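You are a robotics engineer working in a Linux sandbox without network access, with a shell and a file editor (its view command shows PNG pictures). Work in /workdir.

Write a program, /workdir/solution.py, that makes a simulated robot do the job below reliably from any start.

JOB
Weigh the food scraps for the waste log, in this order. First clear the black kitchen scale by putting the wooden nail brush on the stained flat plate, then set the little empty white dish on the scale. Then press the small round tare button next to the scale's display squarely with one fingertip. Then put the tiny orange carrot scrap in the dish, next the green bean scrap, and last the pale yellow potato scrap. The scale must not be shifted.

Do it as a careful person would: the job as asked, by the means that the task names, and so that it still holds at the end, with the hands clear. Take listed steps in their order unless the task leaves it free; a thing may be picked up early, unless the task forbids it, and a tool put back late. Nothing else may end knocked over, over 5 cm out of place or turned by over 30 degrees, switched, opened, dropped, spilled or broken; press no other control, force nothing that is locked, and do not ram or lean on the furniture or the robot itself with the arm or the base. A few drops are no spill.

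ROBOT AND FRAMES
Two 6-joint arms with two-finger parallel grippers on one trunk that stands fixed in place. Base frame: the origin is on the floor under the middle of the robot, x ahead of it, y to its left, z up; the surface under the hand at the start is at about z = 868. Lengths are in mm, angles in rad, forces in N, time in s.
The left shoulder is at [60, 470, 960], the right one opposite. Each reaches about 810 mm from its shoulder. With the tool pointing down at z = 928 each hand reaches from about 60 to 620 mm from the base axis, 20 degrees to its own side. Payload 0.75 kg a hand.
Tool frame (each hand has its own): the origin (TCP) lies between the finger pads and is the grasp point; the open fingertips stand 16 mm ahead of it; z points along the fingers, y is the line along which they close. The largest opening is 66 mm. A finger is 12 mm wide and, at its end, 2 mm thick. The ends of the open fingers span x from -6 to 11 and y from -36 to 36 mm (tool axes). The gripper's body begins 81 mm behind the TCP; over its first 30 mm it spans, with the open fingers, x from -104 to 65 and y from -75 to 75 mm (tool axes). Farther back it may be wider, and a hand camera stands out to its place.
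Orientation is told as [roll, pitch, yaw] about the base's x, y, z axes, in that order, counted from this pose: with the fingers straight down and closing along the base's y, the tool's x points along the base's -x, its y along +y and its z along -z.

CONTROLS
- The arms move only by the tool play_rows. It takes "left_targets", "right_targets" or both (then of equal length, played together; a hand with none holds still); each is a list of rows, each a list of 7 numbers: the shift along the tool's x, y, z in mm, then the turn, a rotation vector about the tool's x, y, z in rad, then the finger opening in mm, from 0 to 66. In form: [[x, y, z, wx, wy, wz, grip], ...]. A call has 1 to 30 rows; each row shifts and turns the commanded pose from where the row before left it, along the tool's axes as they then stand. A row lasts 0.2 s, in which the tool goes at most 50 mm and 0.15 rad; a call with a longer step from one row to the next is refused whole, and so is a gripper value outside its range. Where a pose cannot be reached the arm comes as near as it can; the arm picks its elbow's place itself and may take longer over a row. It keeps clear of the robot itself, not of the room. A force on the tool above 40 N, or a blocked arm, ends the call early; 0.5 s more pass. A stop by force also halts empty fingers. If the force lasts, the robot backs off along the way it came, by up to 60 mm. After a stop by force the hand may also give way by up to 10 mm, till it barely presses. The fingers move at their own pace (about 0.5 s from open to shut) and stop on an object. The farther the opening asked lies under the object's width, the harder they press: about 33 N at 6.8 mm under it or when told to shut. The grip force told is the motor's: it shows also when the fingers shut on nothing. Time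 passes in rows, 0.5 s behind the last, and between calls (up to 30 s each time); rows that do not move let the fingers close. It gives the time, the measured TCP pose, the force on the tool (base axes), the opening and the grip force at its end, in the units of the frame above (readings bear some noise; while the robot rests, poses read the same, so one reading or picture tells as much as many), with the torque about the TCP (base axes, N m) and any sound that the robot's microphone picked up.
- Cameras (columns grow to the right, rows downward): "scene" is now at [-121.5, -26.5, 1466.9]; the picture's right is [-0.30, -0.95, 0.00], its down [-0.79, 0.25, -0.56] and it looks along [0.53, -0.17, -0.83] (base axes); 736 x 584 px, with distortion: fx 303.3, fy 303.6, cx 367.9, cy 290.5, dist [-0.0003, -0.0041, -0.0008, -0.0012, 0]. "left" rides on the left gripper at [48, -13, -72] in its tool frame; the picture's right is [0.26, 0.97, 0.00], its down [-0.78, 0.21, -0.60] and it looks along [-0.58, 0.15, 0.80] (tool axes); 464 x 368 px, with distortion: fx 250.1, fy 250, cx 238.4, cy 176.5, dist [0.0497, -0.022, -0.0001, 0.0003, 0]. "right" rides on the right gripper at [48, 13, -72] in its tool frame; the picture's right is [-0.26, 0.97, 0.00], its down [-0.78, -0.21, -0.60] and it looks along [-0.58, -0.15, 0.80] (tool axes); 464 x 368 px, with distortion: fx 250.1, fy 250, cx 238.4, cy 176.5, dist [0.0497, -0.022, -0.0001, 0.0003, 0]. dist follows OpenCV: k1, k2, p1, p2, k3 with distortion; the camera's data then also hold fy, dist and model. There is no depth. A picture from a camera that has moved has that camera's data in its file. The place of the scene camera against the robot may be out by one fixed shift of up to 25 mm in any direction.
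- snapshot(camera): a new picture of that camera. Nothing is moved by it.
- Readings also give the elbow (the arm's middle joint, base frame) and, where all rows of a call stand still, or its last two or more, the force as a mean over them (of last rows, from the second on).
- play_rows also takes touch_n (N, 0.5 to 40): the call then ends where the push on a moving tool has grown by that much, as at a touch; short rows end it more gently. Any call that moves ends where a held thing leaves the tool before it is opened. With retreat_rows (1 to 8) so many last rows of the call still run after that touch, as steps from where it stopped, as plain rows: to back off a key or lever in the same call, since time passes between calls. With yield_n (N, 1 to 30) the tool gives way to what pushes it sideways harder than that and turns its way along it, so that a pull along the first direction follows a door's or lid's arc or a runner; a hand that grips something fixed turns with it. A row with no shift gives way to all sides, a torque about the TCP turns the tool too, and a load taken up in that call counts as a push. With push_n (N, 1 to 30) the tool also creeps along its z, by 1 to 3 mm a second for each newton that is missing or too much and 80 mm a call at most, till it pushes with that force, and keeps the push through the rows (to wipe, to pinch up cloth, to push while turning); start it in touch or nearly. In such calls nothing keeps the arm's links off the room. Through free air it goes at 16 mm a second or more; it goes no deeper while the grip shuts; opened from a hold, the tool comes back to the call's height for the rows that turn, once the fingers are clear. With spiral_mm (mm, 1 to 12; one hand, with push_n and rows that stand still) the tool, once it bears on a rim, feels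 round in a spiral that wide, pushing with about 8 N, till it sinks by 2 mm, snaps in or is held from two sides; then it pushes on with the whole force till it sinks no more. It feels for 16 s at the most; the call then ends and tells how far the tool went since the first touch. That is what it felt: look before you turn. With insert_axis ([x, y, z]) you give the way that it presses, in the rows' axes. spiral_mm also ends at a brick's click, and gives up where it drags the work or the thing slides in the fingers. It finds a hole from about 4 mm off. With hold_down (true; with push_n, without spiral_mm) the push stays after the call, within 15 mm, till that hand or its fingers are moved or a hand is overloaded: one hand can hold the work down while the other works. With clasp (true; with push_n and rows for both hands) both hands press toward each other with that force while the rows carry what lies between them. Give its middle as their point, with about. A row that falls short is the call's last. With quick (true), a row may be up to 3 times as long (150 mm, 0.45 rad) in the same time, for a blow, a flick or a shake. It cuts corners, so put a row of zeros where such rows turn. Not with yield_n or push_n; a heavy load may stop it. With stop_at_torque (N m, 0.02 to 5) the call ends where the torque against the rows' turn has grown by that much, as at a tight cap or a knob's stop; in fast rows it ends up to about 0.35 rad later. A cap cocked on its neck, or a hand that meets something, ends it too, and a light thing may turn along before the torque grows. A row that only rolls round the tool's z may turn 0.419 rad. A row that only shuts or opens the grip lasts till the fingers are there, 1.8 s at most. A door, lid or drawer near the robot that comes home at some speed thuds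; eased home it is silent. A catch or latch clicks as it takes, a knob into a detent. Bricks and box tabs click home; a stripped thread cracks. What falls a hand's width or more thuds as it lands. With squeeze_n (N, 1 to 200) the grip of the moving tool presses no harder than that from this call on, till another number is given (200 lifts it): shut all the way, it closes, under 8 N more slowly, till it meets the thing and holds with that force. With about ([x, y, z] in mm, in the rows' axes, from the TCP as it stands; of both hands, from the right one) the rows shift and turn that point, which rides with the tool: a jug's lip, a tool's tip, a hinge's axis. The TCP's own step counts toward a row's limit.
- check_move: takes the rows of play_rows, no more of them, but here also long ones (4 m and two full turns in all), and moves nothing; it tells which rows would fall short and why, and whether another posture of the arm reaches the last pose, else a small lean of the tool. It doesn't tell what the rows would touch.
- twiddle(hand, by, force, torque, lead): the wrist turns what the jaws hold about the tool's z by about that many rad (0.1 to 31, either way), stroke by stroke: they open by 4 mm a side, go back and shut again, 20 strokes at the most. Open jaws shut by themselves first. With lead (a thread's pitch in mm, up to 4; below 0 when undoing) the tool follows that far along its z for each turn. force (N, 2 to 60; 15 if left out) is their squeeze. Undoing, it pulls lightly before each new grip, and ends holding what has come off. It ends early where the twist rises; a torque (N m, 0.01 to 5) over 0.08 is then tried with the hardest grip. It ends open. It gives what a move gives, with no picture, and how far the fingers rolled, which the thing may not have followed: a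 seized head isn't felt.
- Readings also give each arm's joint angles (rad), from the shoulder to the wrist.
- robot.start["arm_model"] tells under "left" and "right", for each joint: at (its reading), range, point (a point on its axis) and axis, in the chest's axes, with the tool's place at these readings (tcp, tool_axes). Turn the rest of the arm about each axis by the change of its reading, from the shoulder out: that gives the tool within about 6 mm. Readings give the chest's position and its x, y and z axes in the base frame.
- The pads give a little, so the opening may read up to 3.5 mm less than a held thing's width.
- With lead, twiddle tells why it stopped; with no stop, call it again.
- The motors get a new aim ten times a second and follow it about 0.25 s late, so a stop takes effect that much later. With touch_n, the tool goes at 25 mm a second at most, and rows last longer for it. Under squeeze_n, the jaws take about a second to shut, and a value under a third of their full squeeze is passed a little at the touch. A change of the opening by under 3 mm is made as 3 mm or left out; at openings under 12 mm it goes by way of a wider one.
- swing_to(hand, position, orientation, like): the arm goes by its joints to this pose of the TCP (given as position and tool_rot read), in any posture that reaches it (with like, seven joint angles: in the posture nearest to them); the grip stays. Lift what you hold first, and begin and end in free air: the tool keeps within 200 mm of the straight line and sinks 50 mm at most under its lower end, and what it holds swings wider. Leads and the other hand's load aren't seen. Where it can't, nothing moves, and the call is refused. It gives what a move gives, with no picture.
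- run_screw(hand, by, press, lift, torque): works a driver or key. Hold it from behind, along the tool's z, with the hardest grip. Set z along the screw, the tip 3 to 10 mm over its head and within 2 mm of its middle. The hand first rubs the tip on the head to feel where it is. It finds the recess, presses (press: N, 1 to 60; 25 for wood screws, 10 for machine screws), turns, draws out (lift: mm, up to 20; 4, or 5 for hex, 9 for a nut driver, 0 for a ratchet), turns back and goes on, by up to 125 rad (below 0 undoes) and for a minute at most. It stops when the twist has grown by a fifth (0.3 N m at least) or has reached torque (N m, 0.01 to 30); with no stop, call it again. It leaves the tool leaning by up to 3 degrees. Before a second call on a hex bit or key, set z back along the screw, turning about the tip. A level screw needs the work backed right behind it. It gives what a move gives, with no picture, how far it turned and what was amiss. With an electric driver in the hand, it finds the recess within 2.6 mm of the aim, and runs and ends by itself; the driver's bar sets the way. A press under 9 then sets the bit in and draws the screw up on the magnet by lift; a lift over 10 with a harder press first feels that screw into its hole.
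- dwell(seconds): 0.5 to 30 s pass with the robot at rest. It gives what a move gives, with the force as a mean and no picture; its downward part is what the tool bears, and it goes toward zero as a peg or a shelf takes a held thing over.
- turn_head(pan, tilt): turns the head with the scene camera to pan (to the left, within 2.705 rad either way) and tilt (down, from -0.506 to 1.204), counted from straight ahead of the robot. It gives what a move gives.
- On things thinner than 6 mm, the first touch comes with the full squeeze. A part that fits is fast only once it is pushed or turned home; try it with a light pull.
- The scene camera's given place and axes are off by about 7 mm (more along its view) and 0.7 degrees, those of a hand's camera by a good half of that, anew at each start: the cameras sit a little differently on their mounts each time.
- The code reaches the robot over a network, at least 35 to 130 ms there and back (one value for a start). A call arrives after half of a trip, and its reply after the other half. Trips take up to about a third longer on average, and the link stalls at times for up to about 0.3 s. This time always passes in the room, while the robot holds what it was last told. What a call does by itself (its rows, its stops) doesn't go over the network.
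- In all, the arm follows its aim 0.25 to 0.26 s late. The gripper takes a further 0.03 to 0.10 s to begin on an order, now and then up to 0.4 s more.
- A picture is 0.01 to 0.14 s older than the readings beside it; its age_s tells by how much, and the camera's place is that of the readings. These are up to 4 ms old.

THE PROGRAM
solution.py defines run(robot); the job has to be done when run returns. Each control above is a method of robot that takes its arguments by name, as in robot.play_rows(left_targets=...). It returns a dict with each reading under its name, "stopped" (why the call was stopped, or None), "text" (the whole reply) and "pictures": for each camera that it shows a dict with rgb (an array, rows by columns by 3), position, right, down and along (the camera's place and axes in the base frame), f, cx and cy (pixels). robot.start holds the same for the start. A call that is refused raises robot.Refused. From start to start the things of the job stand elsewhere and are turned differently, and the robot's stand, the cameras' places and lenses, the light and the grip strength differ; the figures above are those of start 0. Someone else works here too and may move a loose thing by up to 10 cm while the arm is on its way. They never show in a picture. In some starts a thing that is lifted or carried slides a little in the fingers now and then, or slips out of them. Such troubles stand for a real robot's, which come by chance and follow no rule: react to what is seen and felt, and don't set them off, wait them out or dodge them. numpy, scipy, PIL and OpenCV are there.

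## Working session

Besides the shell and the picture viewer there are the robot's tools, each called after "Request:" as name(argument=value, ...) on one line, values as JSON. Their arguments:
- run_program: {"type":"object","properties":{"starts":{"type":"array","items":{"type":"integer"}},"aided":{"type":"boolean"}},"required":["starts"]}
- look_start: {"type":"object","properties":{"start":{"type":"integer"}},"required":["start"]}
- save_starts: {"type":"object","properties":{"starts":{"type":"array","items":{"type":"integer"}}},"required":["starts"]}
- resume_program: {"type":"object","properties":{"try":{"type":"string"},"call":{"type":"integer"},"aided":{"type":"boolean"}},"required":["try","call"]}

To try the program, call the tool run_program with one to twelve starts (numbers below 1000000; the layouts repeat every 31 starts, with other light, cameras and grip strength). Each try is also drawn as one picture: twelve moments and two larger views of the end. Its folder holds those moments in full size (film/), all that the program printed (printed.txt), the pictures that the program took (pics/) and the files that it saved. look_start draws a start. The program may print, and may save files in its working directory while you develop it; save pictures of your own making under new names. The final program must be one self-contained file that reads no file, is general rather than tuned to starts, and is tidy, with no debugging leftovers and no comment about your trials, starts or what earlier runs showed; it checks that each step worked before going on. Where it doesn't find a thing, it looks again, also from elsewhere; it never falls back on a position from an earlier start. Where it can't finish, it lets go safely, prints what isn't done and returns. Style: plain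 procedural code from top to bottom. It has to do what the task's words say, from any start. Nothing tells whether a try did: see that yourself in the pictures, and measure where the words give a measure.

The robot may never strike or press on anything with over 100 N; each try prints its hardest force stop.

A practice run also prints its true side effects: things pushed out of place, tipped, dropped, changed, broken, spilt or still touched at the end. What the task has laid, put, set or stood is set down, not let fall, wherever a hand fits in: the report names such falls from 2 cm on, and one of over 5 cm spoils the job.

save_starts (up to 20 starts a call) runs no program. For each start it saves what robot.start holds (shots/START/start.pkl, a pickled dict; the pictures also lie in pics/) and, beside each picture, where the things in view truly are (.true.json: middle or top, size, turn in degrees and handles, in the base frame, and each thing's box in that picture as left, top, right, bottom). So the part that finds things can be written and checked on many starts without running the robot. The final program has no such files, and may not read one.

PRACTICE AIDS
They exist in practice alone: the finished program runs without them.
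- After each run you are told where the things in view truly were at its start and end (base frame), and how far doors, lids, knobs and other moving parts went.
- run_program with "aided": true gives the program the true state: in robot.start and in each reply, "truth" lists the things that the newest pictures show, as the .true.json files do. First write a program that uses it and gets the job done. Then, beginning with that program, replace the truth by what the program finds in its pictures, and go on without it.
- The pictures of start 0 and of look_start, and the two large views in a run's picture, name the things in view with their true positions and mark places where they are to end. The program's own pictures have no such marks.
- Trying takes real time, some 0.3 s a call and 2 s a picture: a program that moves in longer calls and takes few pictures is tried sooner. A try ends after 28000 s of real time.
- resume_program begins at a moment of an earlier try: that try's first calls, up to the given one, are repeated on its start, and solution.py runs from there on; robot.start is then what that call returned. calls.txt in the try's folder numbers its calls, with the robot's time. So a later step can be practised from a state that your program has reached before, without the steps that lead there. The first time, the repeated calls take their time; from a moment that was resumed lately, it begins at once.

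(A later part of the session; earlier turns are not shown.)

```bash
cd /workdir && sed -n 520,1060p solution.py
```

```text
                          lean=np.zeros(3), shift=np.zeros(3), free_trailing=0.0)
    take_readings(arm, robot.start)
    return arm


def take_readings(arm, reply):
    arm.pose = read_pose(reply, arm.hand)
    arm.joints = np.array(reply[arm.hand + "_joint angles"], float)[JOINTS]
    arm.width = reply[arm.hand + "_grip_width"]
    arm.push = reply[arm.hand + "_contact_force"][2]


def outward(arm, place):
    """The direction from the arm's shoulder to a place on the map."""
    return bearing(np.asarray(place)[:2] - arm.shift[:2] - arm.shoulder[:2])


def lean_at(arm, position):
    """The tool's lean against its reading; it turns with the arm about the shoulder."""
    return turn(turn(outward(arm, position) * UP) @ arm.lean)


def to_map(arm, position, axes):
    return position + arm.shift, lean_at(arm, position + arm.shift) @ axes


def to_readings(arm, position, axes):
    return position - arm.shift, lean_at(arm, position).T @ axes


def tool_pose(arm):
    return to_map(arm, *arm.pose)


def spare_reach(arm, position, axes):
    """How much farther the wrist could go from the shoulder at this pose; below 0 it is out of reach."""
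    position, axes = to_readings(arm, position, axes)
    return WRIST_REACH - np.linalg.norm(position - WRIST_BEHIND * axes[:, 2] - arm.shoulder)


def within_reach(arm, position, axes):
    """The pose's position, drawn in toward the shoulder as far as the arm needs."""
    position = np.array(position, float)
    for _ in range(80):
        if spare_reach(arm, position, axes) >= 0:
            break
        position[:2] -= 5 * heading(outward(arm, position))
    return position


def pose_of_joints(arm, joints):
    """The tool's pose at these joint angles, and its Jacobian."""
    rotation, offset, hinges = np.eye(3), arm.chest, []
    for index, angle in zip(JOINTS, joints):
        axis, point = np.array(arm.model["axis"][index]), np.array(arm.model["point"][index])
        hinges.append((rotation @ axis, rotation @ point + offset))
        step = turn(axis / np.linalg.norm(axis) * (angle - arm.model["at"][index]))
        rotation, offset = rotation @ step, offset + rotation @ (point - step @ point)
    position = rotation @ arm.model["tcp"] + offset
    jacobian = np.array([np.r_[np.cross(axis, position - point), axis] for axis, point in hinges]).T
    return position, rotation @ Rotation.from_matrix(np.transpose(arm.model["tool_axes"])).as_matrix(), jacobian


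def joints_of_pose(arm, position, axes, joints):
    weights = np.array([1, 1, 1, 300, 300, 300])
    for _ in range(30):
        here, here_axes, jacobian = pose_of_joints(arm, joints)
        miss = weights * np.r_[position - here, turn_vector(axes @ here_axes.T)]
        if np.abs(miss).max() < 0.02:
            break
        jacobian = weights[:, None] * jacobian
        step = np.linalg.solve(jacobian.T @ jacobian + 25 * np.eye(6), jacobian.T @ miss)
        joints = joints + step / max(1, np.abs(step).max() / 0.3)
    return joints


def pose_between(arm, start, end, share):
    """Blends two poses by way of an arc about the shoulder, along which each joint turns one way."""
    ends = []
    for position, axes in (start, end):
        way, (yaw, slant) = bearing(position - arm.shoulder), yaw_and_slant(axes)
        ends.append(np.r_[way, distance(position, arm.shoulder), position[2], wrap(yaw - way), spin(slant, -way)])
    way, radius, z, roll, *slant = ends[0] + share * (ends[1] - ends[0])
    return at_height(arm.shoulder[:2] + radius * heading(way), z), tool_axes(way + roll, spin(slant, way))


def commands_to(arm, goal, pace):
    """Commanded poses that ease the tool to the goal, each joint's lag allowed for all along the way."""
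    marks = [pose_between(arm, arm.pose, goal, share) for share in np.linspace(0, 1, 5)]
    length = sum(np.linalg.norm(b[0] - a[0]) for a, b in zip(marks, marks[1:]))
    sweep = sum(np.linalg.norm(turn_vector(b[1] @ a[1].T)) for a, b in zip(marks, marks[1:]))
    count = int(1.6 * max(length / pace, sweep / 0.11)) + 2
    joints = resting = joints_of_pose(arm, *arm.pose, arm.joints)
    lag = felt = joints_of_pose(arm, *arm.aim, joints) - joints
    commands = []
    for share in (1 - np.cos(np.linspace(0, np.pi, count + 1)[1:])) / 2:
        position, axes = pose_between(arm, arm.pose, goal, share)
        joints = joints_of_pose(arm, position, axes, joints)
        rising, falling = LAG_RISING, LAG_FALLING + LAG_LIFTING * distance(position - 120 * axes[:, 2], arm.shoulder)
        if length + 200 * sweep < 90:
            known = np.clip(felt, 1.7 * falling - 0.004, 1.7 * rising + 0.004)
            rising = np.where(known > 0.3 * rising, known, rising)
            falling = np.where(known < 0.7 * falling, known, falling)
        turning = np.abs(joints - resting) > 0.002
        lag = np.where(turning, np.where(joints > resting, rising, falling), np.clip(lag, falling, rising))
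        resting = np.where(turning, joints, resting)
        (here, here_axes, _), (ahead, ahead_axes, _) = pose_of_joints(arm, joints), pose_of_joints(arm, joints + lag)
        commands.append((position + ahead - here, ahead_axes @ here_axes.T @ axes))
    return commands + commands[-1:]


def play(arm, poses, **options):
    """Plays rows through the commanded poses; tells whether the arm got to the last one."""
    steps, (last, last_axes) = [], arm.aim
    for position, axes in poses:
        shift, twist = position - last, turn_vector(last_axes.T @ axes)
        parts = int(max(np.linalg.norm(shift) / 49, np.linalg.norm(twist) / 0.147)) + 1
        for _ in range(parts):
            row = np.r_[last_axes.T @ shift / parts, twist / parts, arm.opening].tolist()
            last, last_axes = last + shift / parts, last_axes @ turn(twist / parts)
            steps.append((row, (last, last_axes)))
    for first in range(0, len(steps), 30):
        rows, aims = zip(*steps[first:first + 30])
        reply = arm.robot.play_rows(**{arm.hand + "_targets": list(rows)}, **options)
        fell_short = "short by" in reply["text"]
        if reply["stopped"]:
            print(f"At {reply['t']:.0f} s a move was {reply['stopped'].split(';')[0]}.")
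            arm.aim = read_pose(reply, arm.hand)
        else:
            arm.aim = commands_to(arm, read_pose(reply, arm.hand), 40.0)[-1] if fell_short else aims[-1]
        take_readings(arm, reply)
        if reply["stopped"] or fell_short:
            return False
    return True


def move(arm, position, axes, pace=40.0):
    """Eases the tool to a pose on the map, at most pace mm a row; tells whether it got through."""
    goal = to_readings(arm, position, axes)
    for _ in range(3):
        if not play(arm, commands_to(arm, goal, pace)):
            return False
        if distance(arm.pose[0], goal[0]) < 5:
            break
    return True


def rise(arm, z, pace=25.0):
    """Lifts the TCP to at least this height; the soft arm may need a second go."""
    for _ in range(3):
        position, axes = tool_pose(arm)
        if position[2] > z - 4:
            break
        if not move(arm, within_reach(arm, at_height(position, z), axes), axes, pace):
            return False
    return True


def travel(arm, position, axes):
    """Takes the empty hand up, across and down to a pose."""
    if distance(tool_pose(arm)[0], position) > 40:
        above = within_reach(arm, at_height(position, TRAVEL_Z), axes)
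        if not rise(arm, TRAVEL_Z, 40.0) or (position[2] < TRAVEL_Z and not move(arm, above, axes)):
            return False
    return move(arm, position, axes)


def park(arm):
    """Takes the hand out of the scene camera's way, beside its shoulder."""
    home = arm.shoulder + [200, 0.1 * arm.shoulder[1], 160] + arm.shift
    for lift in (40, 80, 120):
        if np.linalg.norm(tool_pose(arm)[0] - home) < 30:
            return
        rise(arm, TRAVEL_Z + lift, 40.0)
        move(arm, home, tool_axes(0.0))


def set_jaws(arm, opening, squeeze=200.0):
    if opening != arm.opening:
        arm.opening = opening
        play(arm, [arm.aim] * 3, squeeze_n=squeeze)


def holds(arm):
    return arm.opening == 0 and arm.width > 0.7


def feel_down(arm, highest, lowest, step=1.5):
    """Sinks in small steps till the tool meets something, as expected between two heights of the TCP.

    Friction also stalls the arm for a moment, so above the highest only a clear push counts as a touch.
    """
    heights, free_push, arm.free_trailing = [arm.pose[0][2]], np.inf, 0.0
    while tool_pose(arm)[0][2] > lowest:
        if not play(arm, [(arm.aim[0] - step * UP, arm.aim[1])]):
            return True
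        heights.append(arm.pose[0][2])
        trailing = arm.pose[0][2] - arm.aim[0][2]
        if heights[-2] - heights[-1] > 0.8 * step:
            free_push, arm.free_trailing = arm.push, trailing
        slack = 6 if free_push < np.inf else 12
        stalled = trailing > slack and len(heights) > 3 and heights[-4] - heights[-1] < 0.6 * step
        pushing = trailing > 6 and arm.push > free_push + 8
        if trailing > 19 or pushing or (stalled and tool_pose(arm)[0][2] < highest):
            return True
    return False


def ease_off(arm):
    """Takes back the part of the command that presses on what the tool has met, but not so far that it lifts."""
    play(arm, [(at_height(arm.aim[0], arm.pose[0][2] - max(arm.free_trailing - 3, 1)), arm.aim[1])])


def carry(arm, position, axes, pace):
    """Lifts the load to a pose's height and takes it across; tells whether it got there, still held."""
    for higher in (0, 20):
        goal = within_reach(arm, position + higher * UP, axes)
        arrived = rise(arm, goal[2], 12.0) and holds(arm) and move(arm, goal, axes, pace)
        if arrived or not holds(arm):
            return holds(arm)
    return False


def set_down(arm, rest_z, leeway):
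    """Lowers the load till it bears on something, which is expected with the TCP at rest_z."""
    position, axes = tool_pose(arm)
    if position[2] > rest_z + 18:
        move(arm, at_height(position, rest_z + 14), axes, 8.0)
    if holds(arm) and feel_down(arm, rest_z + 9, rest_z - leeway):
        ease_off(arm)


def let_go(arm, opening, back):
    """Opens the jaws and draws the fingers straight back."""
    set_jaws(arm, opening)
    position, axes = tool_pose(arm)
    move(arm, position - back * axes[:, 2] + 8 * UP, axes, 15.0)


def hand_view(arm):
    """A new picture from the hand's camera, placed on the map."""
    picture = arm.robot.snapshot(camera=arm.hand)["pictures"][arm.hand]
    camera, camera_axes = camera_pose(picture)
    axes = camera_axes @ arm.told_mount[1].T
    position, axes = to_map(arm, camera - axes @ arm.told_mount[0], axes)
    view = make_view(picture, position + axes @ arm.mount[0], axes @ arm.mount[1], position)
    hide_fingers(view, arm.mount, arm.width)
    return view


# ---------------------------------------------------------------- the map of the counter

def on_scale(job, offset):
    return job.scale.place + spin(offset, job.scale.yaw)


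def beyond_scale(job, places):
    """How far outside the scale's outline places lie; below 0 they are over it."""
    local = spin(np.asarray(places)[..., :2] - job.scale.place, -job.scale.yaw)
    return (np.abs(local) - [SCALE_LENGTH / 2, SCALE_WIDTH / 2]).max(axis=-1)


def foot_at(job, place):
    """The height of what a thing at this place would rest on."""
    if beyond_scale(job, place) < 1:
        return SCALE_TOP
    if job.plate is not None and distance(place, job.plate.place) < PLATE_RADIUS:
        return COUNTER_Z + PLATE_FLOOR
    return COUNTER_Z


def scene_view(job):
    picture = job.robot.snapshot(camera="scene")["pictures"]["scene"]
    return corrected(make_view(picture, *camera_pose(picture)), np.zeros(3), job.scene_shift)


def map_scale(job):
    """Finds the scale, whose known size also corrects the scene camera's height."""
    for pan, tilt in ((0.0, 0.9), (0.3, 0.8), (-0.3, 0.8), (0.0, 1.1)):
        job.robot.turn_head(pan=pan, tilt=tilt)
        view = scene_view(job)
        first = find_outline(view, SCALE, COUNTER_Z, WORK_MIDDLE, WORK_SPAN,
                             np.radians(np.arange(-60, 61, 3)), height_doubt=20.0)
        if first is not None:
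            second = fit_outline(corrected(view, np.zeros(3), first.shift), SCALE, COUNTER_Z,
                                 first.place, first.yaw, 0.003, 20.0, (3, 2, 2))
            second.shift = second.shift + first.shift
            job.scale = max(first, second, key=lambda fit: fit.share)
            job.scene_shift = job.scale.shift
            return
    raise Trouble("the scale was not found")


def refresh_map(job, view):
    """Follows the timer and the scale, and tells if the scale no longer stands where it did."""
    timer = find_timer(view)
    job.timer = job.timer if timer is None else timer
    scale = fit_outline(view, SCALE, COUNTER_Z, job.scale.place, job.scale.yaw, 0.003, 2.0, (3, 2, 2))
    if scale.share < 0.6:
        scale = find_outline(view, SCALE, COUNTER_Z, job.scale.place, 120,
                             job.scale.yaw + np.radians(np.arange(-30, 31, 3)), share=scale.share + 0.2) or scale
    if scale.share > 0.55 and distance(scale.place, job.scale.place) > 10:
        print(f"The scale has shifted by {distance(scale.place, job.scale.place):.0f} mm.")
        job.scale = scale


def look_from(arm, place, height, back, yaw=None, slant=0.0):
    """Brings the hand's camera over the counter so that it sees the place ahead of the fingertips."""
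    yaw = 0.5 * outward(arm, place) if yaw is None else yaw
    axes = tool_axes(yaw, slant * heading(yaw))
    travel(arm, within_reach(arm, at_height(place[:2] - back * heading(yaw), COUNTER_Z + height), axes), axes)
    set_jaws(arm, OPEN)
    return hand_view(arm)


def calibrate_camera(job, arm):
    """Finds how the hand's camera sits on its mount, from the fingers against the bright counter."""
    side = np.sign(arm.shoulder[1])
    best = 0.0
    for ahead, aside, height in ((30, 230, 130), (90, 200, 110), (0, 290, 110), (120, 270, 150)):
        place = job.scale.place + [ahead, side * aside]
        travel(arm, within_reach(arm, at_height(place, COUNTER_Z + height), tool_axes(0.0)), tool_axes(0.0))
        picture = arm.robot.snapshot(camera=arm.hand)["pictures"][arm.hand]
        view, quality = fit_mount(make_view(picture, *arm.told_mount), arm.width)
        if quality > best:
            best, arm.mount = quality, (view.position, view.axes)
        if best > 0.85:
            break
    if best < 0.5:
        raise Trouble(f"the {arm.hand} camera does not show its fingers clearly")


def adopt(arm, fit):
    """Takes over the lean and shift that an outline's fit has shown for this arm."""
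    arm.lean = arm.lean + turn(-outward(arm, tool_pose(arm)[0]) * UP) @ fit.lean
    arm.shift = arm.shift + fit.shift


def fit_scale(job, view, lean_doubt, height_doubt):
    """The fit whose lean and shift bring the scale in a hand's view onto the map, or None."""
    if job.dish is not None:
        rim = at_height(job.dish.place + circle_outline(DISH_RADIUS + 8)[0], job.dish.foot + DISH_HEIGHT)
        cv2.fillConvexPoly(view.free, cv2.convexHull(np.round(project(view, rim)).astype(np.int32)), 0)
    fit = find_outline(view, SCALE, COUNTER_Z, job.scale.place, 70,
                       job.scale.yaw + np.radians(np.arange(-10, 11, 2)), lean_doubt, height_doubt)
    if fit is not None:
        twist, pivot = job.scale.yaw - fit.yaw, view.pivot[:2]
        fit.lean = turn_vector(turn(twist * UP) @ turn(fit.lean))
        fit.shift[:2] = job.scale.place - pivot - spin(fit.place - pivot, twist)
    return fit


def register(job, arm):
    """Ties the arm to the map by a look at the scale."""
    for height, back, turned in ((190, 75, 0.0), (160, 60, 0.5), (210, 100, -0.5), (170, 40, 1.0)):
        yaw = (0.5 + turned) * outward(arm, job.scale.place)
        fit = fit_scale(job, look_from(arm, job.scale.place, height, back, yaw), 0.06, 10.0)
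        if fit is not None and fit.share > 0.4:
            adopt(arm, fit)
            return
    raise Trouble(f"the {arm.hand} camera does not find the scale")


def search(job, find, what, near=None):
    """Looks for a thing with the scene camera, then with the hands' cameras.

    These look near a likely place, at a slant under the dish's rim, and all over the counter.
    """
    for arm in job.arms:
        park(arm)
    view = scene_view(job)
    refresh_map(job, view)
    found = find(view)
    sweep = [(np.array([ahead, job.scale.place[1] + aside]), 200, 50)
             for aside in (-230, 230, 0, -400, 400) for ahead in (400, 280, 520)]
    under_rim = [] if job.dish is None else [(job.dish.place - 140 * heading(yaw), 100, 0, yaw, 0.5)
                                             for yaw in (1.4, 0.6, 2.1, -1.4, -0.6, -2.1)]
    for place, *pose in ([] if near is None else [(near, 200, 50)]) + sweep[:1] + under_rim + sweep[1:]:
        if found is not None:
            break
        arm = nearest_arm(job, place)
        make_room(job, arm)
        found = find(look_from(arm, place, *pose))
    if found is None:
        raise Trouble(f"the {what} was not found")
    return found


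def nearest_arm(job, place):
    return min(job.arms, key=lambda arm: distance(arm.shoulder, place))


def make_room(job, arm):
    for other in job.arms:
        if other is not arm:
            park(other)


def spot_plate(view):
    return find_outline(view, PLATE, COUNTER_Z, WORK_MIDDLE, WORK_SPAN, lean_doubt=0.004)


def spot_dish(job, view):
    """The dish, on the scale or else on the counter."""
    dish = find_outline(view, DISH, SCALE_TOP, job.scale.place, 130, lean_doubt=0.004)
    if dish is not None and beyond_scale(job, dish.place) < 0:
        return dish
    return find_outline(view, DISH, COUNTER_Z, WORK_MIDDLE, WORK_SPAN, lean_doubt=0.004)


def spot_dish_close(view, dish, span, **doubts):
    """The dish in a hand's view, where a small error in the camera's height changes its size a lot."""
    fits = []
    for higher in (0, -5, 5, -10, 10):
        fit = find_outline(corrected(view, np.zeros(3), higher * UP), DISH, dish.foot, dish.place, span, **doubts)
        if fit is not None:
            fit.shift = fit.shift + higher * UP
            fits.append(fit)
    return max(fits, key=lambda fit: fit.share * fit.quality, default=None)


def spot_brush(job, view, middle, span):
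    """The brush. It stands on its bristles, but may have toppled once it has been handled."""
    rolls = np.arange(8) * np.pi / 4 if job.brush_handled else [0.0]
    return find_brush(view, lambda place: foot_at(job, place), middle, span, rolls)


def spot_scraps(job, view, middle=WORK_MIDDLE, span=WORK_SPAN):
    """The scraps in a view, leaving out the plate with its stains."""
    def foot_behind(pixel):
        if distance(on_plane(view, pixel, job.dish.foot + DISH_HEIGHT), job.dish.place) < DISH_RADIUS - 3:
            return job.dish.foot + DISH_FLOOR
        return foot_at(job, on_plane(view, pixel, SCALE_TOP + SCRAP_MIDDLE))

    return [scrap for scrap in find_scraps(view, foot_behind, middle, span)
            if distance(scrap.place, job.plate.place) > PLATE_RADIUS]


def spot_scrap(job, view, kind, middle=WORK_MIDDLE, span=WORK_SPAN, mistaken=()):
    """The scrap of this kind, leaving out the places where something else was mistaken for it."""
    return next((scrap for scrap in spot_scraps(job, view, middle, span)
                 if scrap.kind == kind and all(distance(scrap.place, place) > 8 for place in mistaken)), None)


# ---------------------------------------------------------------- room for the hand

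def pinch_pose(place, z, yaw, slant):
    """The tool's pose that has this place between the very tips, their lowest point at z."""
    axes = tool_axes(yaw, slant * heading(yaw))
    position = at_height(place - (axes @ (TIP + [np.clip(15 * slant, -4.8, 6.3), 0, 0]))[:2], z)
    return position - (TIP_ENDS @ axes[2]).min() * UP, axes


def hand_points(opening):
    """Points on the fingers, the camera and the underside of the gripper's body, in tool axes."""
    points = []
    for back in np.arange(0, 81, 8.0):
        taper = min(back, 55)
        inner, outer = 0.1 * taper, 2.5 + 0.5 * taper
        front, rear = 9 + (0.2 * back if back < 36 else 19), -2 - 0.36 * taper
        for side in (-1, 1):
            points += [[x, side * (opening / 2 + y), TIP[2] - back]
                       for x in (rear, (rear + front) / 2, front) for y in (inner, (inner + outer) / 2, outer)]
    points += [[x, y, -62] for x in (36, 65) for y in (-25, 0, 25)]
    points += [[x, y, -81] for x in (-40, 0, 40) for y in np.linspace(-75, 75, 7)]
    points += [[x, y, -90] for x in (-104, -70) for y in (-25, 0, 25)]
    return np.array(points)


def clearance(job, position, axes, points, posts=(), scale=True):
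    """The gap between points of the hand at a pose and the scale, the timer and posts (place, radius, top)."""
    points = position + points @ axes.T
    posts = list(posts) + ([] if job.timer is None else [(job.timer, TIMER_RADIUS, COUNTER_Z + TIMER_HEIGHT)])
    beside = [(distance(points, place) - radius, top) for place, radius, top in posts]
    if scale:
        beside.append((beyond_scale(job, points), SCALE_TOP))
    return min((np.maximum(gap, points[:, 2] - top).min() for gap, top in beside), default=100.0)


def plate_post(job):
    return job.plate.place, PLATE_RADIUS, COUNTER_Z + PLATE_HEIGHT


def dish_post(job):
    return job.dish.place, DISH_RADIUS, job.dish.foot + DISH_HEIGHT


# ---------------------------------------------------------------- the brush goes on the plate

def brush_grip(brush, yaw, slant, off_middle):
    """The tool's pose on the brush's back, slanted along its length so as to reach the far plate."""
    place = brush.place - off_middle * heading(yaw)
    return at_height(place, brush.foot + BRUSH_HEIGHT - 5), tool_axes(yaw, slant * heading(yaw))


def brush_on_plate(arm, plate, short):
    yaw = outward(arm, plate.place)
    return SimpleNamespace(place=plate.place - short * heading(yaw), yaw=yaw, foot=COUNTER_Z + PLATE_FLOOR)


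def plan_brush(job, brush):
    """The arm and the least slant with which both the brush and the plate are in reach."""
    for slant, off_middle, short in ([(angle, 4, 0) for angle in np.radians([15, 20, 25, 30, 35])]
                                     + [(np.radians(40), 8 + 2 * k, 3 * k) for k in range(6)]
                                     + [(np.radians(44), 20, 15 + 5 * k) for k in range(5)]):
        plans = []
        for arm in job.arms:
            way = outward(arm, brush.place)
            yaw = way + wrap(brush.yaw - way, np.pi)
            goal = brush_on_plate(arm, job.plate, short)
            poses = brush_grip(brush, yaw, slant, off_middle), brush_grip(goal, goal.yaw, slant, off_middle)
            spare = min(spare_reach(arm, position + 30 * UP, axes) for position, axes in poses)
            plans.append(SimpleNamespace(arm=arm, yaw=yaw, slant=slant, off_middle=off_middle, spare=spare))
        plan = max(plans, key=lambda plan: plan.spare)
        if plan.spare > 0:
            return plan
    raise Trouble("the brush or the plate is out of reach")


def take_brush(job, plan, brush):
    """Closes in on the brush by sight and grips its back; tells whether it is held."""
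    arm = plan.arm
    set_jaws(arm, OPEN)
    position, axes = brush_grip(brush, plan.yaw, plan.slant, plan.off_middle)
    if not travel(arm, position - 85 * axes[:, 2], axes):
        return False
    for back, span in ((45, 55), (0, 25)):
        seen = spot_brush(job, hand_view(arm), brush.place, 60) if brush.upright else brush
        if seen is None or distance(seen.place, brush.place) > span or abs(wrap(seen.yaw - plan.yaw, np.pi)) > 0.35:
            return False
        brush = seen
        position, axes = brush_grip(brush, plan.yaw + wrap(brush.yaw - plan.yaw, np.pi), plan.slant, plan.off_middle)
        if brush.foot < SCALE_TOP - 8 and clearance(job, position, axes, hand_points(OPEN), [plate_post(job)]) < 3:
            position += 8 * UP
        if not move(arm, position - back * axes[:, 2], axes, 15.0):
            return False
    set_jaws(arm, 0.0, 32.0)
    plan.grip_height = tool_pose(arm)[0][2] - brush.foot
    return BRUSH_WOOD - 4 < arm.width < BRUSH_WIDTH + 6
```

```bash
cd /workdir && sed -n 1060,1592p solution.py
```

```text
def put_brush(job, plan):
    """Carries the brush over the plate, following the plate if it has been moved, and sets it down."""
    arm = plan.arm
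    for _ in range(3):
        goal = brush_on_plate(arm, job.plate, 0)
        position, axes = brush_grip(goal, goal.yaw, plan.slant, plan.off_middle)
        if not carry(arm, at_height(position, SCALE_TOP + 26 + plan.grip_height), axes, 20.0):
            break
        plate = spot_plate(scene_view(job))
        if plate is None or distance(plate.place, job.plate.place) < 15:
            break
        job.plate = plate
    if holds(arm):
        set_down(arm, foot_at(job, tool_pose(arm)[0][:2]) + plan.grip_height, 25)


def locate_brush(job, near):
    """Searches for the brush. A toppled one is hard to place from afar or end on, so it is sighted from above."""
    middle = (job.scale.place + job.plate.place) / 2
    brush = search(job, lambda view: spot_brush(job, view, middle, 260), "brush", near)
    if not brush.upright:
        arm = nearest_arm(job, job.plate.place)
        make_room(job, arm)
        view = look_from(arm, brush.place, 150, 60, outward(arm, brush.place), 0.3)
        brush = spot_brush(job, view, brush.place, 70) or brush
        brush.upright = False
    return brush


def clear_scale(job):
    left_at = None
    for attempt in itertools.count():
        job.plate = search(job, spot_plate, "plate")
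        brush = locate_brush(job, left_at)
        if distance(brush.place, job.plate.place) < 55:
            return
        if attempt == ATTEMPTS:
            raise Trouble("the brush does not get onto the plate")
        plan = plan_brush(job, brush)
        make_room(job, plan.arm)
        if take_brush(job, plan, brush):
            put_brush(job, plan)
        job.brush_handled, left_at = True, tool_pose(plan.arm)[0][:2]
        let_go(plan.arm, OPEN, 60.0)


# ---------------------------------------------------------------- the dish goes on the scale

DISH_WALL_SLANT = np.radians(27)
DISH_JAWS = 34.0
CENTRED, ON_PAN = 20.0, 66.0


def dish_grip(place, foot, way, hand_side):
    """The tool's pose astride the dish's wall, pointing down the wall and along the direction way."""
    axes = tool_axes(way + hand_side * np.pi / 2, DISH_WALL_SLANT * heading(way))
    rim = at_height(place - (DISH_RADIUS - 1.5) * heading(way), foot + DISH_HEIGHT)
    return rim - axes @ [TIP[0], 0, 2], axes


def plan_dish(job, dish):
    """The arm, and the side of the rim, with the most reach and room to spare."""
    pan = on_scale(job, PAN_PLACE)
    plans = []
    for arm in job.arms:
        side = np.sign(arm.shoulder[1])
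        position, axes = dish_grip(pan, SCALE_TOP, outward(arm, pan), side)
        spare = spare_reach(arm, position + 20 * UP, axes)
        for swing in np.radians([0, 20, -20, 40, -40, 60, -60]):
            way = outward(arm, dish.place) + swing
            position, axes = dish_grip(dish.place, dish.foot, way, side)
            room = clearance(job, position, axes, hand_points(DISH_JAWS), [plate_post(job)])
            reach = min(spare, spare_reach(arm, position + 45 * UP, axes))
            plans.append(SimpleNamespace(arm=arm, way=way, side=side, reach=reach,
                                         merit=min(reach, 30) + 3 * min(room, 12) - 5 * abs(swing) + 0.02 * reach))
    plan = max(plans, key=lambda plan: plan.merit)
    if plan.reach < -20:
        raise Trouble("the dish or the scale is out of reach")
    return plan


def sight_dish(plan, dish, looks, pace, **doubts):
    """The dish as seen from the first of these places that shows it, each counted from the grip on its wall."""
    position, axes = dish_grip(dish.place, dish.foot, plan.way, plan.side)
    for along, inward, back in looks:
        if not move(plan.arm, position + axes @ [along, -plan.side * inward, -back], axes, pace):
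            break
        seen = spot_dish_close(hand_view(plan.arm), dish, 50, **doubts)
        if seen is not None:
            return seen
    return None


def take_dish(plan, dish):
    """Closes in on the dish by sight and grips its wall; tells whether it is held."""
    arm = plan.arm
    set_jaws(arm, DISH_JAWS)
    rise(arm, TRAVEL_Z, 40.0)
    seen = sight_dish(plan, dish, ((48, 32, 110), (70, 55, 145), (25, 0, 110)), 40.0, lean_doubt=0.03, height_doubt=6.0)
    if seen is None or distance(seen.place, dish.place) > 48:
        return False
    dish = seen
    adopt(arm, dish)
    seen = sight_dish(plan, dish, ((0, 0, 40), (25, 8, 55)), 12.0, lean_doubt=0.008, share=0.17)
    if seen is None or distance(seen.place, dish.place) > 12:
        return False
    position, axes = dish_grip(dish.place, dish.foot, plan.way, plan.side)
    if not move(arm, position - 5 * axes[:, 2], axes, 12.0) or feel_down(arm, position[2], position[2] + 1):
        return False
    set_jaws(arm, 0.0)
    plan.hold = (tool_pose(arm)[0] - at_height(dish.place, dish.foot), axes)
    return holds(arm) and arm.width < 14


def put_dish(job, plan):
    """Carries the dish to the pan and sets it down.

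    A dish that tips in the jaws changes their width. It would ram the scale's side, so it is set down short of it.
    """
    arm, (offset, axes), width = plan.arm, plan.hold, plan.arm.width

    def dish_place(pose):
        return (pose[0] - pose[1] @ axes.T @ offset)[:2]

    pan = on_scale(job, PAN_PLACE)
    swing = turn(wrap(outward(arm, pan) - plan.way) * UP)
    end = at_height(pan, SCALE_TOP + 32) + swing @ offset, swing @ axes
    start = at_height(tool_pose(arm)[0], end[0][2]), axes
    path = [pose_between(arm, start, end, share) for share in np.linspace(0.1, 1, 28)]
    short = [pose for pose in path if beyond_scale(job, dish_place(pose)) > DISH_RADIUS]
    rise(arm, end[0][2], 12.0)
    for pose in short[-1:] + [end]:
        if abs(arm.width - width) > 1.8 or not carry(arm, *pose, 18.0):
            break
    if holds(arm):
        set_down(arm, foot_at(job, dish_place(tool_pose(arm))) + offset[2], 3)


def set_dish(job):
    """Sees to it that the dish stands on the scale's pan; tells whether it had to act."""
    for attempt in itertools.count():
        job.dish = search(job, lambda view: spot_dish(job, view), "dish", job.dish and job.dish.place)
        if distance(job.dish.place, on_scale(job, PAN_PLACE)) < ON_PAN:
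            return attempt > 0
        if attempt == ATTEMPTS:
            raise Trouble("the dish does not get onto the scale")
        plan = plan_dish(job, job.dish)
        make_room(job, plan.arm)
        if attempt % 3 == 2:
            register(job, plan.arm)
        if take_dish(plan, job.dish):
            put_dish(job, plan)
        let_go(plan.arm, 22.0, 50.0)


def slide_dish(job, way, shift):
    """Pushes the dish over the scale with the two open fingertips."""
    plans = []
    for arm in job.arms:
        yaw = outward(arm, job.dish.place) + wrap(way - outward(arm, job.dish.place), np.pi)
        for slant in np.radians([20, 32]):
            places = (job.dish.place + (along + 2 - DISH_RADIUS) * heading(way) for along in (-18, shift))
            start, end = (pinch_pose(place, SCALE_TOP + 15, yaw, slant) for place in places)
            reach = min(spare_reach(arm, *start), spare_reach(arm, *end))
            merit = min(reach, 30) + 0.01 * reach - 20 * slant
            plans.append(SimpleNamespace(arm=arm, start=start, end=end, merit=merit))
    plan = max(plans, key=lambda plan: plan.merit)
    arm, (position, axes) = plan.arm, plan.start
    make_room(job, arm)
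    felt_height = arm.shift[2]
    register(job, arm)
    arm.shift[2] = felt_height
    if travel(arm, position + 35 * UP, axes) and move(arm, position, axes, 10.0):
        move(arm, *plan.end, 5.0)
    move(arm, position + 8 * UP, axes, 10.0)


def centre_dish(job):
    """Sets the dish on the pan, and slides it to the middle if it stands away from there."""
    for attempt in itertools.count():
        set_dish(job)
        back = on_scale(job, PAN_PLACE) - job.dish.place
        if np.linalg.norm(back) < CENTRED:
            return
        if attempt == ATTEMPTS:
            raise Trouble("the dish does not stay in the middle of the scale")
        slide_dish(job, bearing(back), np.linalg.norm(back) - 5)


# ---------------------------------------------------------------- the tare button

def fingertip_pose(place, yaw, height):
    """The upright tool's pose that has its left fingertip, the jaws open, so far over the button."""
    axes = tool_axes(yaw)
    return at_height(place, BUTTON_TOP + height) - axes @ (TIP + [0, OPEN / 2 + 1, 0]), axes


def reads_zero(job, arm):
    """Whether the display shows a single digit, as against the dish's three; None if it is not legible."""
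    middle = on_scale(job, DISPLAY_PLACE)
    for height, back, turned in ((85, 5, 0.0), (110, 25, 0.5), (110, -15, -0.5), (130, 0, 1.0)):
        width = text_width(look_from(arm, middle, height, back, job.scale.yaw + turned), middle, job.scale.yaw)
        if width is not None:
            return width < 0.58 * DISPLAY_SIZE[1]
    return None


def press_button(job, arm, yaw, firmness):
    """Steers one fingertip over the button by sight, then presses it straight down."""
    place = on_scale(job, BUTTON_PLACE)
    if not travel(arm, *fingertip_pose(place, yaw, 65)):
        return False
    for height in (30, 11):
        place = find_button(hand_view(arm), place, job.scale.yaw)
        if place is None or not move(arm, *fingertip_pose(place, yaw, height), 12.0):
            return False
    touch = fingertip_pose(place, yaw, 0)[0]
    met = distance(tool_pose(arm)[0], touch) < 4 and feel_down(arm, touch[2] + 6, touch[2] - 14)
    if met:
        play(arm, [(arm.aim[0] - firmness * UP, arm.aim[1])] * 2)
    move(arm, *fingertip_pose(place, yaw, 45), 10.0)
    return met


def tare(job):
    """Presses the button till the display shows zero with the dish found still in its place."""
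    firmness = 2.0
    for turned in (0.0, 0.0, -0.4, 0.3, -0.8, 0.0, -0.4):
        arm = nearest_arm(job, on_scale(job, BUTTON_PLACE))
        make_room(job, arm)
        set_jaws(arm, OPEN)
        pressed = press_button(job, arm, job.scale.yaw + turned, firmness)
        zero = pressed and reads_zero(job, arm)
        if set_dish(job):
            centre_dish(job)
            continue
        if zero:
            return
        firmness += 2.5 if pressed else 0.0
        register(job, arm)
    raise Trouble("the display does not show zero")


# ---------------------------------------------------------------- the scraps go in the dish

SCRAP_JAWS, RELEASE_JAWS, SCRAP_SQUEEZE = 28.0, 22.0, 4.0
SPOT_BEARINGS = {"carrot": np.pi / 3, "bean": -np.pi / 3, "potato": np.pi}


def plan_pinch(job, arm, scrap, others, failed):
    """The best way for this arm to pinch the scrap: upright, in reach, in sight, clear, and unlike the failed ways.

    An oval shoots out of jaws that meet it askew, so they close squarely on its sides, or else on its ends.
    """
    posts = [plate_post(job), dish_post(job),
             *((other.place, SCRAP_RADIUS, other.foot + 3 * SCRAP_MIDDLE) for other in others)]
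    sight_line = np.linspace(TIP + [12, 0, -8], arm.mount[0] + [8, 0, 0], 10)
    points = np.vstack([hand_points(SCRAP_JAWS), sight_line])
    way, margin = outward(arm, scrap.place), 4 + len(failed) // 2 % 3
    plans = []
    for quarter in range(4):
        for askew in np.radians([0, 8, -8, 18, -18, 30, -30, 45]):
            roll = wrap(scrap.yaw + quarter * np.pi / 2 + askew - way)
            for slant in np.radians([0, 10, 20, 28, 35, 42, -10, -20, -28, -35] if abs(roll) < 2.1 else []):
                position, axes = pinch_pose(scrap.place, scrap.foot, way + roll, slant)
                reach = spare_reach(arm, position + 45 * UP, axes)
                room = clearance(job, position, axes, points, posts, scale=scrap.foot < SCALE_TOP)
                repeats = sum(abs(wrap(way + roll - old.yaw)) < 0.45 and abs(slant - old.slant) < 0.2 for old in failed)
                merit = (min(reach, 0) * 5 + min(reach, 40) * 0.1 + min(room, margin) * 8 + min(room, 12) - 5 * repeats
                         - 55 * abs(askew) - 6 * (quarter % 2) - 25 * abs(slant) - 30 * slant ** 2 - 1.5 * abs(roll))
                plans.append(SimpleNamespace(yaw=way + roll, slant=slant, reach=reach, room=room, merit=merit))
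    return max(plans, key=lambda plan: plan.merit)


def plan_release(job, arm, kind):
    """The scrap's own spot in the dish, counted from the dish's middle, and the tool's best slant there."""
    wall = [(job.dish.place + (DISH_RADIUS - 8) * heading(angle), 8.0, job.dish.foot + DISH_HEIGHT)
            for angle in np.linspace(0, 2 * np.pi, 28, endpoint=False)]
    spot = 16 * heading(outward(nearest_arm(job, job.dish.place), job.dish.place) + SPOT_BEARINGS[kind])
    yaw = outward(arm, job.dish.place)
    plans = []
    for slant in np.radians([0, 10, 20, 28, 35, 40, 45]):
        position, axes = pinch_pose(job.dish.place + spot, job.dish.foot + DISH_FLOOR, yaw, slant)
        reach = spare_reach(arm, position + 35 * UP, axes)
        room = clearance(job, position, axes, hand_points(RELEASE_JAWS), wall, scale=False)
        merit = min(reach, 0) * 5 + min(reach, 40) * 0.1 + min(room, 4) * 6 + min(room, 12) - 20 * slant
        plans.append(SimpleNamespace(spot=spot, yaw=yaw, slant=slant, reach=reach, room=room, merit=merit))
    return max(plans, key=lambda plan: plan.merit)


def in_dish(job, scrap):
    """Whether the scrap lies in the dish; from the side, one under the rim would look the same."""
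    inside = DISH_RADIUS - (10 if scrap.foot > SCALE_TOP else 25)
    return scrap.steeply_seen and distance(scrap.place, job.dish.place) < inside


def plan_scrap(job, scrap, arms, others, failed):
    plans = [SimpleNamespace(arm=arm, kind=scrap.kind, pinch=plan_pinch(job, arm, scrap, others, failed),
                             release=plan_release(job, arm, scrap.kind), drift=np.zeros(2)) for arm in arms]
    plan = max(plans, key=lambda plan: plan.pinch.merit + plan.release.merit)
    if min(plan.pinch.reach, plan.release.reach) < -25:
        raise Trouble(f"the {scrap.kind} scrap is out of reach")
    return plan


def tips_height(arm):
    position, axes = tool_pose(arm)
    return position[2] + (TIP_ENDS @ axes[2]).min()


def straddle_scrap(job, plan, scrap):
    """Closes in on the scrap by sight and feels for the top it lies on; returns the scrap as then seen.

    How far the soft arm drifts aside on the way down is kept in the plan, so a next try aims off by it.
    """
    arm, yaw, slant = plan.arm, plan.pinch.yaw, plan.pinch.slant
    position, axes = pinch_pose(scrap.place, scrap.foot, yaw, slant)
    if not travel(arm, position + 13 * UP - 62 * axes[:, 2], axes):
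        return None
    for back in (20, 0):
        view = hand_view(arm)
        seen = spot_scrap(job, view, plan.kind, scrap.place, 32)
        if seen is None or (back and abs(wrap(seen.yaw - scrap.yaw, np.pi)) > 0.5):
            return None
        position, axes = pinch_pose(seen.place - plan.drift, seen.foot, yaw, slant)
        if not move(arm, position + 13 * UP - back * axes[:, 2], axes, 12.0):
            return None
    if not feel_down(arm, position[2] + 8, position[2] - 14):
        return None
    height_fix = (seen.foot - tips_height(arm)) * UP
    ease_off(arm)
    if height_fix[2] < -11:
        return None
    arm.shift = arm.shift + height_fix
    plan.drift = np.clip((tool_pose(arm)[0] - position)[:2], -4, 4)
    return spot_scrap(job, corrected(view, np.zeros(3), height_fix), plan.kind, seen.place, 32)


def take_scrap(job, plan, scrap):
    """Pinches the scrap gently once it lies between the fingertips; tells whether it is held.

    A slanted view is only as true as the height is known, so in a tight place the tips first land short.
    """
    arm, yaw, slant = plan.arm, plan.pinch.yaw, plan.pinch.slant
    if plan.pinch.room < 12 and slant > 0.3:
        plan.drift = 30 * slant * heading(yaw)
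    set_jaws(arm, SCRAP_JAWS)
    for leeway in (2.2, 2.2, 2.4, 2.8, 3.2):
        scrap = straddle_scrap(job, plan, scrap)
        close_up = scrap and spot_scrap(job, hand_view(arm), plan.kind, scrap.place, 25)
        if close_up is None:
            return False
        along, across = (spin((pinch_pose(seen.place, seen.foot, yaw, slant)[0] - tool_pose(arm)[0])[:2], -yaw)
                         for seen in (scrap, close_up))
        if abs(along[0]) < leeway and abs(across[1]) < 1.6 * leeway:
            set_jaws(arm, 0.0, SCRAP_SQUEEZE)
            return 4 < arm.width < 20
        rise(arm, tool_pose(arm)[0][2] + 16, 12.0)
    return False


def leave_edge(job, arm):
    """Takes a scrap in from the counter's front edge, low and as far as there is room; tells if it is still held."""
    position, axes = tool_pose(arm)
    points, far_enough = hand_points(SCRAP_JAWS), job.dish.place[0] + 10
    stops = []
    for way in np.radians([0, 20, -20, 40, -40]):
        stop, step = position + 20 * UP, at_height(8 * heading(way), 0)
        while stop[0] < far_enough and clearance(job, stop + step, axes, points, [dish_post(job)]) > 15:
            stop = stop + step
        stops.append(stop)
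    stop = max(stops, key=lambda stop: min(stop[0], far_enough) - 0.3 * distance(stop, position))
    return distance(stop, position) < 25 or carry(arm, stop, axes, 20.0)


def way_to_dish(job, plan):
    """Poses that take the scrap low over the dish's rim, after a higher stretch if the timer is in the way."""
    arm, release = plan.arm, plan.release
    z = job.dish.foot + DISH_HEIGHT + 15
    position, axes = tool_pose(arm)
    start = position + (z - tips_height(arm)) * UP, axes
    end = pinch_pose(job.dish.place + release.spot, z, release.yaw, release.slant)
    path = [pose_between(arm, start, end, share) for share in np.linspace(0, 1, 21)]
    tight = [k for k, pose in enumerate(path[:-1]) if clearance(job, *pose, hand_points(SCRAP_JAWS)) < 15]
    if not tight:
        return [end]
    position, axes = path[tight[-1] + 1]
    return [(position + 14 * UP, axes), (position, axes), end]


def put_scrap(job, plan):
    """Carries the scrap over the dish, checks by sight where the dish is, and sets the scrap down in it."""
    arm, release = plan.arm, plan.release
    taken_at, taken_axes = tool_pose(arm)
    if leave_edge(job, arm) and all(carry(arm, *pose, 25.0) for pose in way_to_dish(job, plan)):
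        dish = (spot_dish_close(hand_view(arm), job.dish, 30, lean_doubt=0.012, height_doubt=6.0, share=0.15)
                or spot_dish(job, scene_view(job)))
        if dish is not None and distance(dish.place, job.dish.place) < 25:
            position, axes = pinch_pose(dish.place + release.spot, job.dish.foot + DISH_FLOOR,
                                        release.yaw, release.slant)
            if move(arm, position + 12 * UP, axes, 8.0):
                set_down(arm, position[2], 10)
                return
    if holds(arm) and carry(arm, taken_at + (TIMER_HEIGHT + 14) * UP, taken_axes, 25.0):
        set_down(arm, taken_at[2], 10)


def uncover(job, scrap):
    """Slides the dish off a scrap that has fallen under its rim, if so; tells whether it did."""
    way = bearing(job.dish.place - scrap.place)
    off_middle = (job.dish.place - on_scale(job, PAN_PLACE)) @ heading(way)
    shift = min(DISH_RADIUS + 26 - distance(job.dish.place, scrap.place), ON_PAN - 14 - off_middle)
    if shift < 8:
        return False
    slide_dish(job, way, shift)
    return True


def scraps_around(job, arm, place):
    """The scraps near a place as the hand's camera shows them; close by the scale, it is sighted with them."""
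    if beyond_scale(job, place) > 30:
        return spot_scraps(job, look_from(arm, place, 125, 0), place, 120)
    yaw = outward(arm, place) + np.clip(wrap(bearing(job.dish.place - place) - outward(arm, place)), -1.6, 1.6)
    view = look_from(arm, place, 160, 0, yaw)
    fit = fit_scale(job, view, 0.015, 2.0)
    if fit is not None:
        pixel = project(view, at_height(place, SCALE_TOP))
        view = corrected(view, fit.lean, fit.shift)
        arm.shift = arm.shift + at_height(on_plane(view, pixel, SCALE_TOP) - place, 0)
    return spot_scraps(job, view, place, 120)


def missing_from_dish(job, arm, kinds):
    """Those of these scraps that the hand's camera does not show in the dish, from either of two places."""
    make_room(job, arm)
    for height, back, turned in ((150, 28, 0.5), (120, 20, 1.0)):
        view = look_from(arm, job.dish.place, height, back, turned * outward(arm, job.dish.place))
        inside = [scrap.kind for scrap in spot_scraps(job, view, job.dish.place, DISH_RADIUS) if in_dish(job, scrap)]
        kinds = [kind for kind in kinds if kind not in inside]
        if not kinds:
            break
    return kinds


def weigh_scrap(job, kind):
    """Gets one scrap into the dish. Glare can falsify colours from afar, so only a close look settles its kind."""
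    scrap, failed, mistaken = None, [], []
    for _ in range(14):
        set_dish(job)
        scrap = search(job, lambda view: spot_scrap(job, view, kind, mistaken=mistaken), kind + " scrap",
                       scrap and scrap.place)
        if in_dish(job, scrap):
            if not missing_from_dish(job, nearest_arm(job, job.dish.place), [kind]):
                break
            mistaken.append(scrap.place)
            continue
        if uncover(job, scrap):
            continue
        arm = plan_scrap(job, scrap, job.arms, [], failed).arm
        make_room(job, arm)
        nearby = scraps_around(job, arm, scrap.place)
        if all(seen.kind != kind for seen in nearby) and any(distance(seen.place, scrap.place) < 20 for seen in nearby):
            mistaken.append(scrap.place)
            continue
        scrap = next((seen for seen in nearby if seen.kind == kind), scrap)
        plan = plan_scrap(job, scrap, [arm], [seen for seen in nearby if seen is not scrap], failed)
        taken = take_scrap(job, plan, scrap)
        if taken:
            put_scrap(job, plan)
        failed = [] if taken else failed + [plan.pinch]
        set_jaws(arm, RELEASE_JAWS if taken else SCRAP_JAWS)
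        rise(arm, TRAVEL_Z, 12.0)
        if taken and not missing_from_dish(job, arm, [kind]):
            break
    else:
        raise Trouble(f"the {kind} scrap does not get into the dish")
    centre_dish(job)


# ---------------------------------------------------------------- the whole job

def get_ready(job):
    for arm in job.arms:
        park(arm)
    map_scale(job)
    for arm in job.arms:
        calibrate_camera(job, arm)
        register(job, arm)
        park(arm)


def check_all(job):
    """Goes over the result once more and mends what no longer holds."""
    clear_scale(job)
    for kind in missing_from_dish(job, nearest_arm(job, job.dish.place), list(SCRAP_HUES)):
        weigh_scrap(job, kind)


def withdraw(arm):
    """Sets down whatever the hand still holds, and takes it clear."""
    try:
        if holds(arm):
            if feel_down(arm, SCALE_TOP + 60, COUNTER_Z, 2.5):
                ease_off(arm)
            let_go(arm, min(arm.width + 16, OPEN), 50.0)
        park(arm)
    except arm.robot.Refused as refusal:
        print(f"The {arm.hand} arm could not be withdrawn: {refusal}")


def run(robot):
    job = SimpleNamespace(robot=robot, arms=[make_arm(robot, hand) for hand in ("left", "right")],
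                          scene_shift=np.zeros(3), scale=None, plate=None, dish=None, timer=None, brush_handled=False)
    undone = ["brush on the plate", "dish on the scale", "tare",
              *(kind + " scrap in the dish" for kind in SCRAP_HUES), "last check"]
    try:
        get_ready(job)
        clear_scale(job)
        undone.pop(0)
        centre_dish(job)
        undone.pop(0)
        tare(job)
        undone.pop(0)
        for kind in SCRAP_HUES:
            weigh_scrap(job, kind)
            undone.pop(0)
        check_all(job)
        print("Done: the brush is on the plate, the scale is tared and the three scraps are in the dish.")
    except (Trouble, robot.Refused) as problem:
        print(f"Stopped: {problem}. Not done: {', '.join(undone)}.")
    for arm in job.arms:
        withdraw(arm)
```

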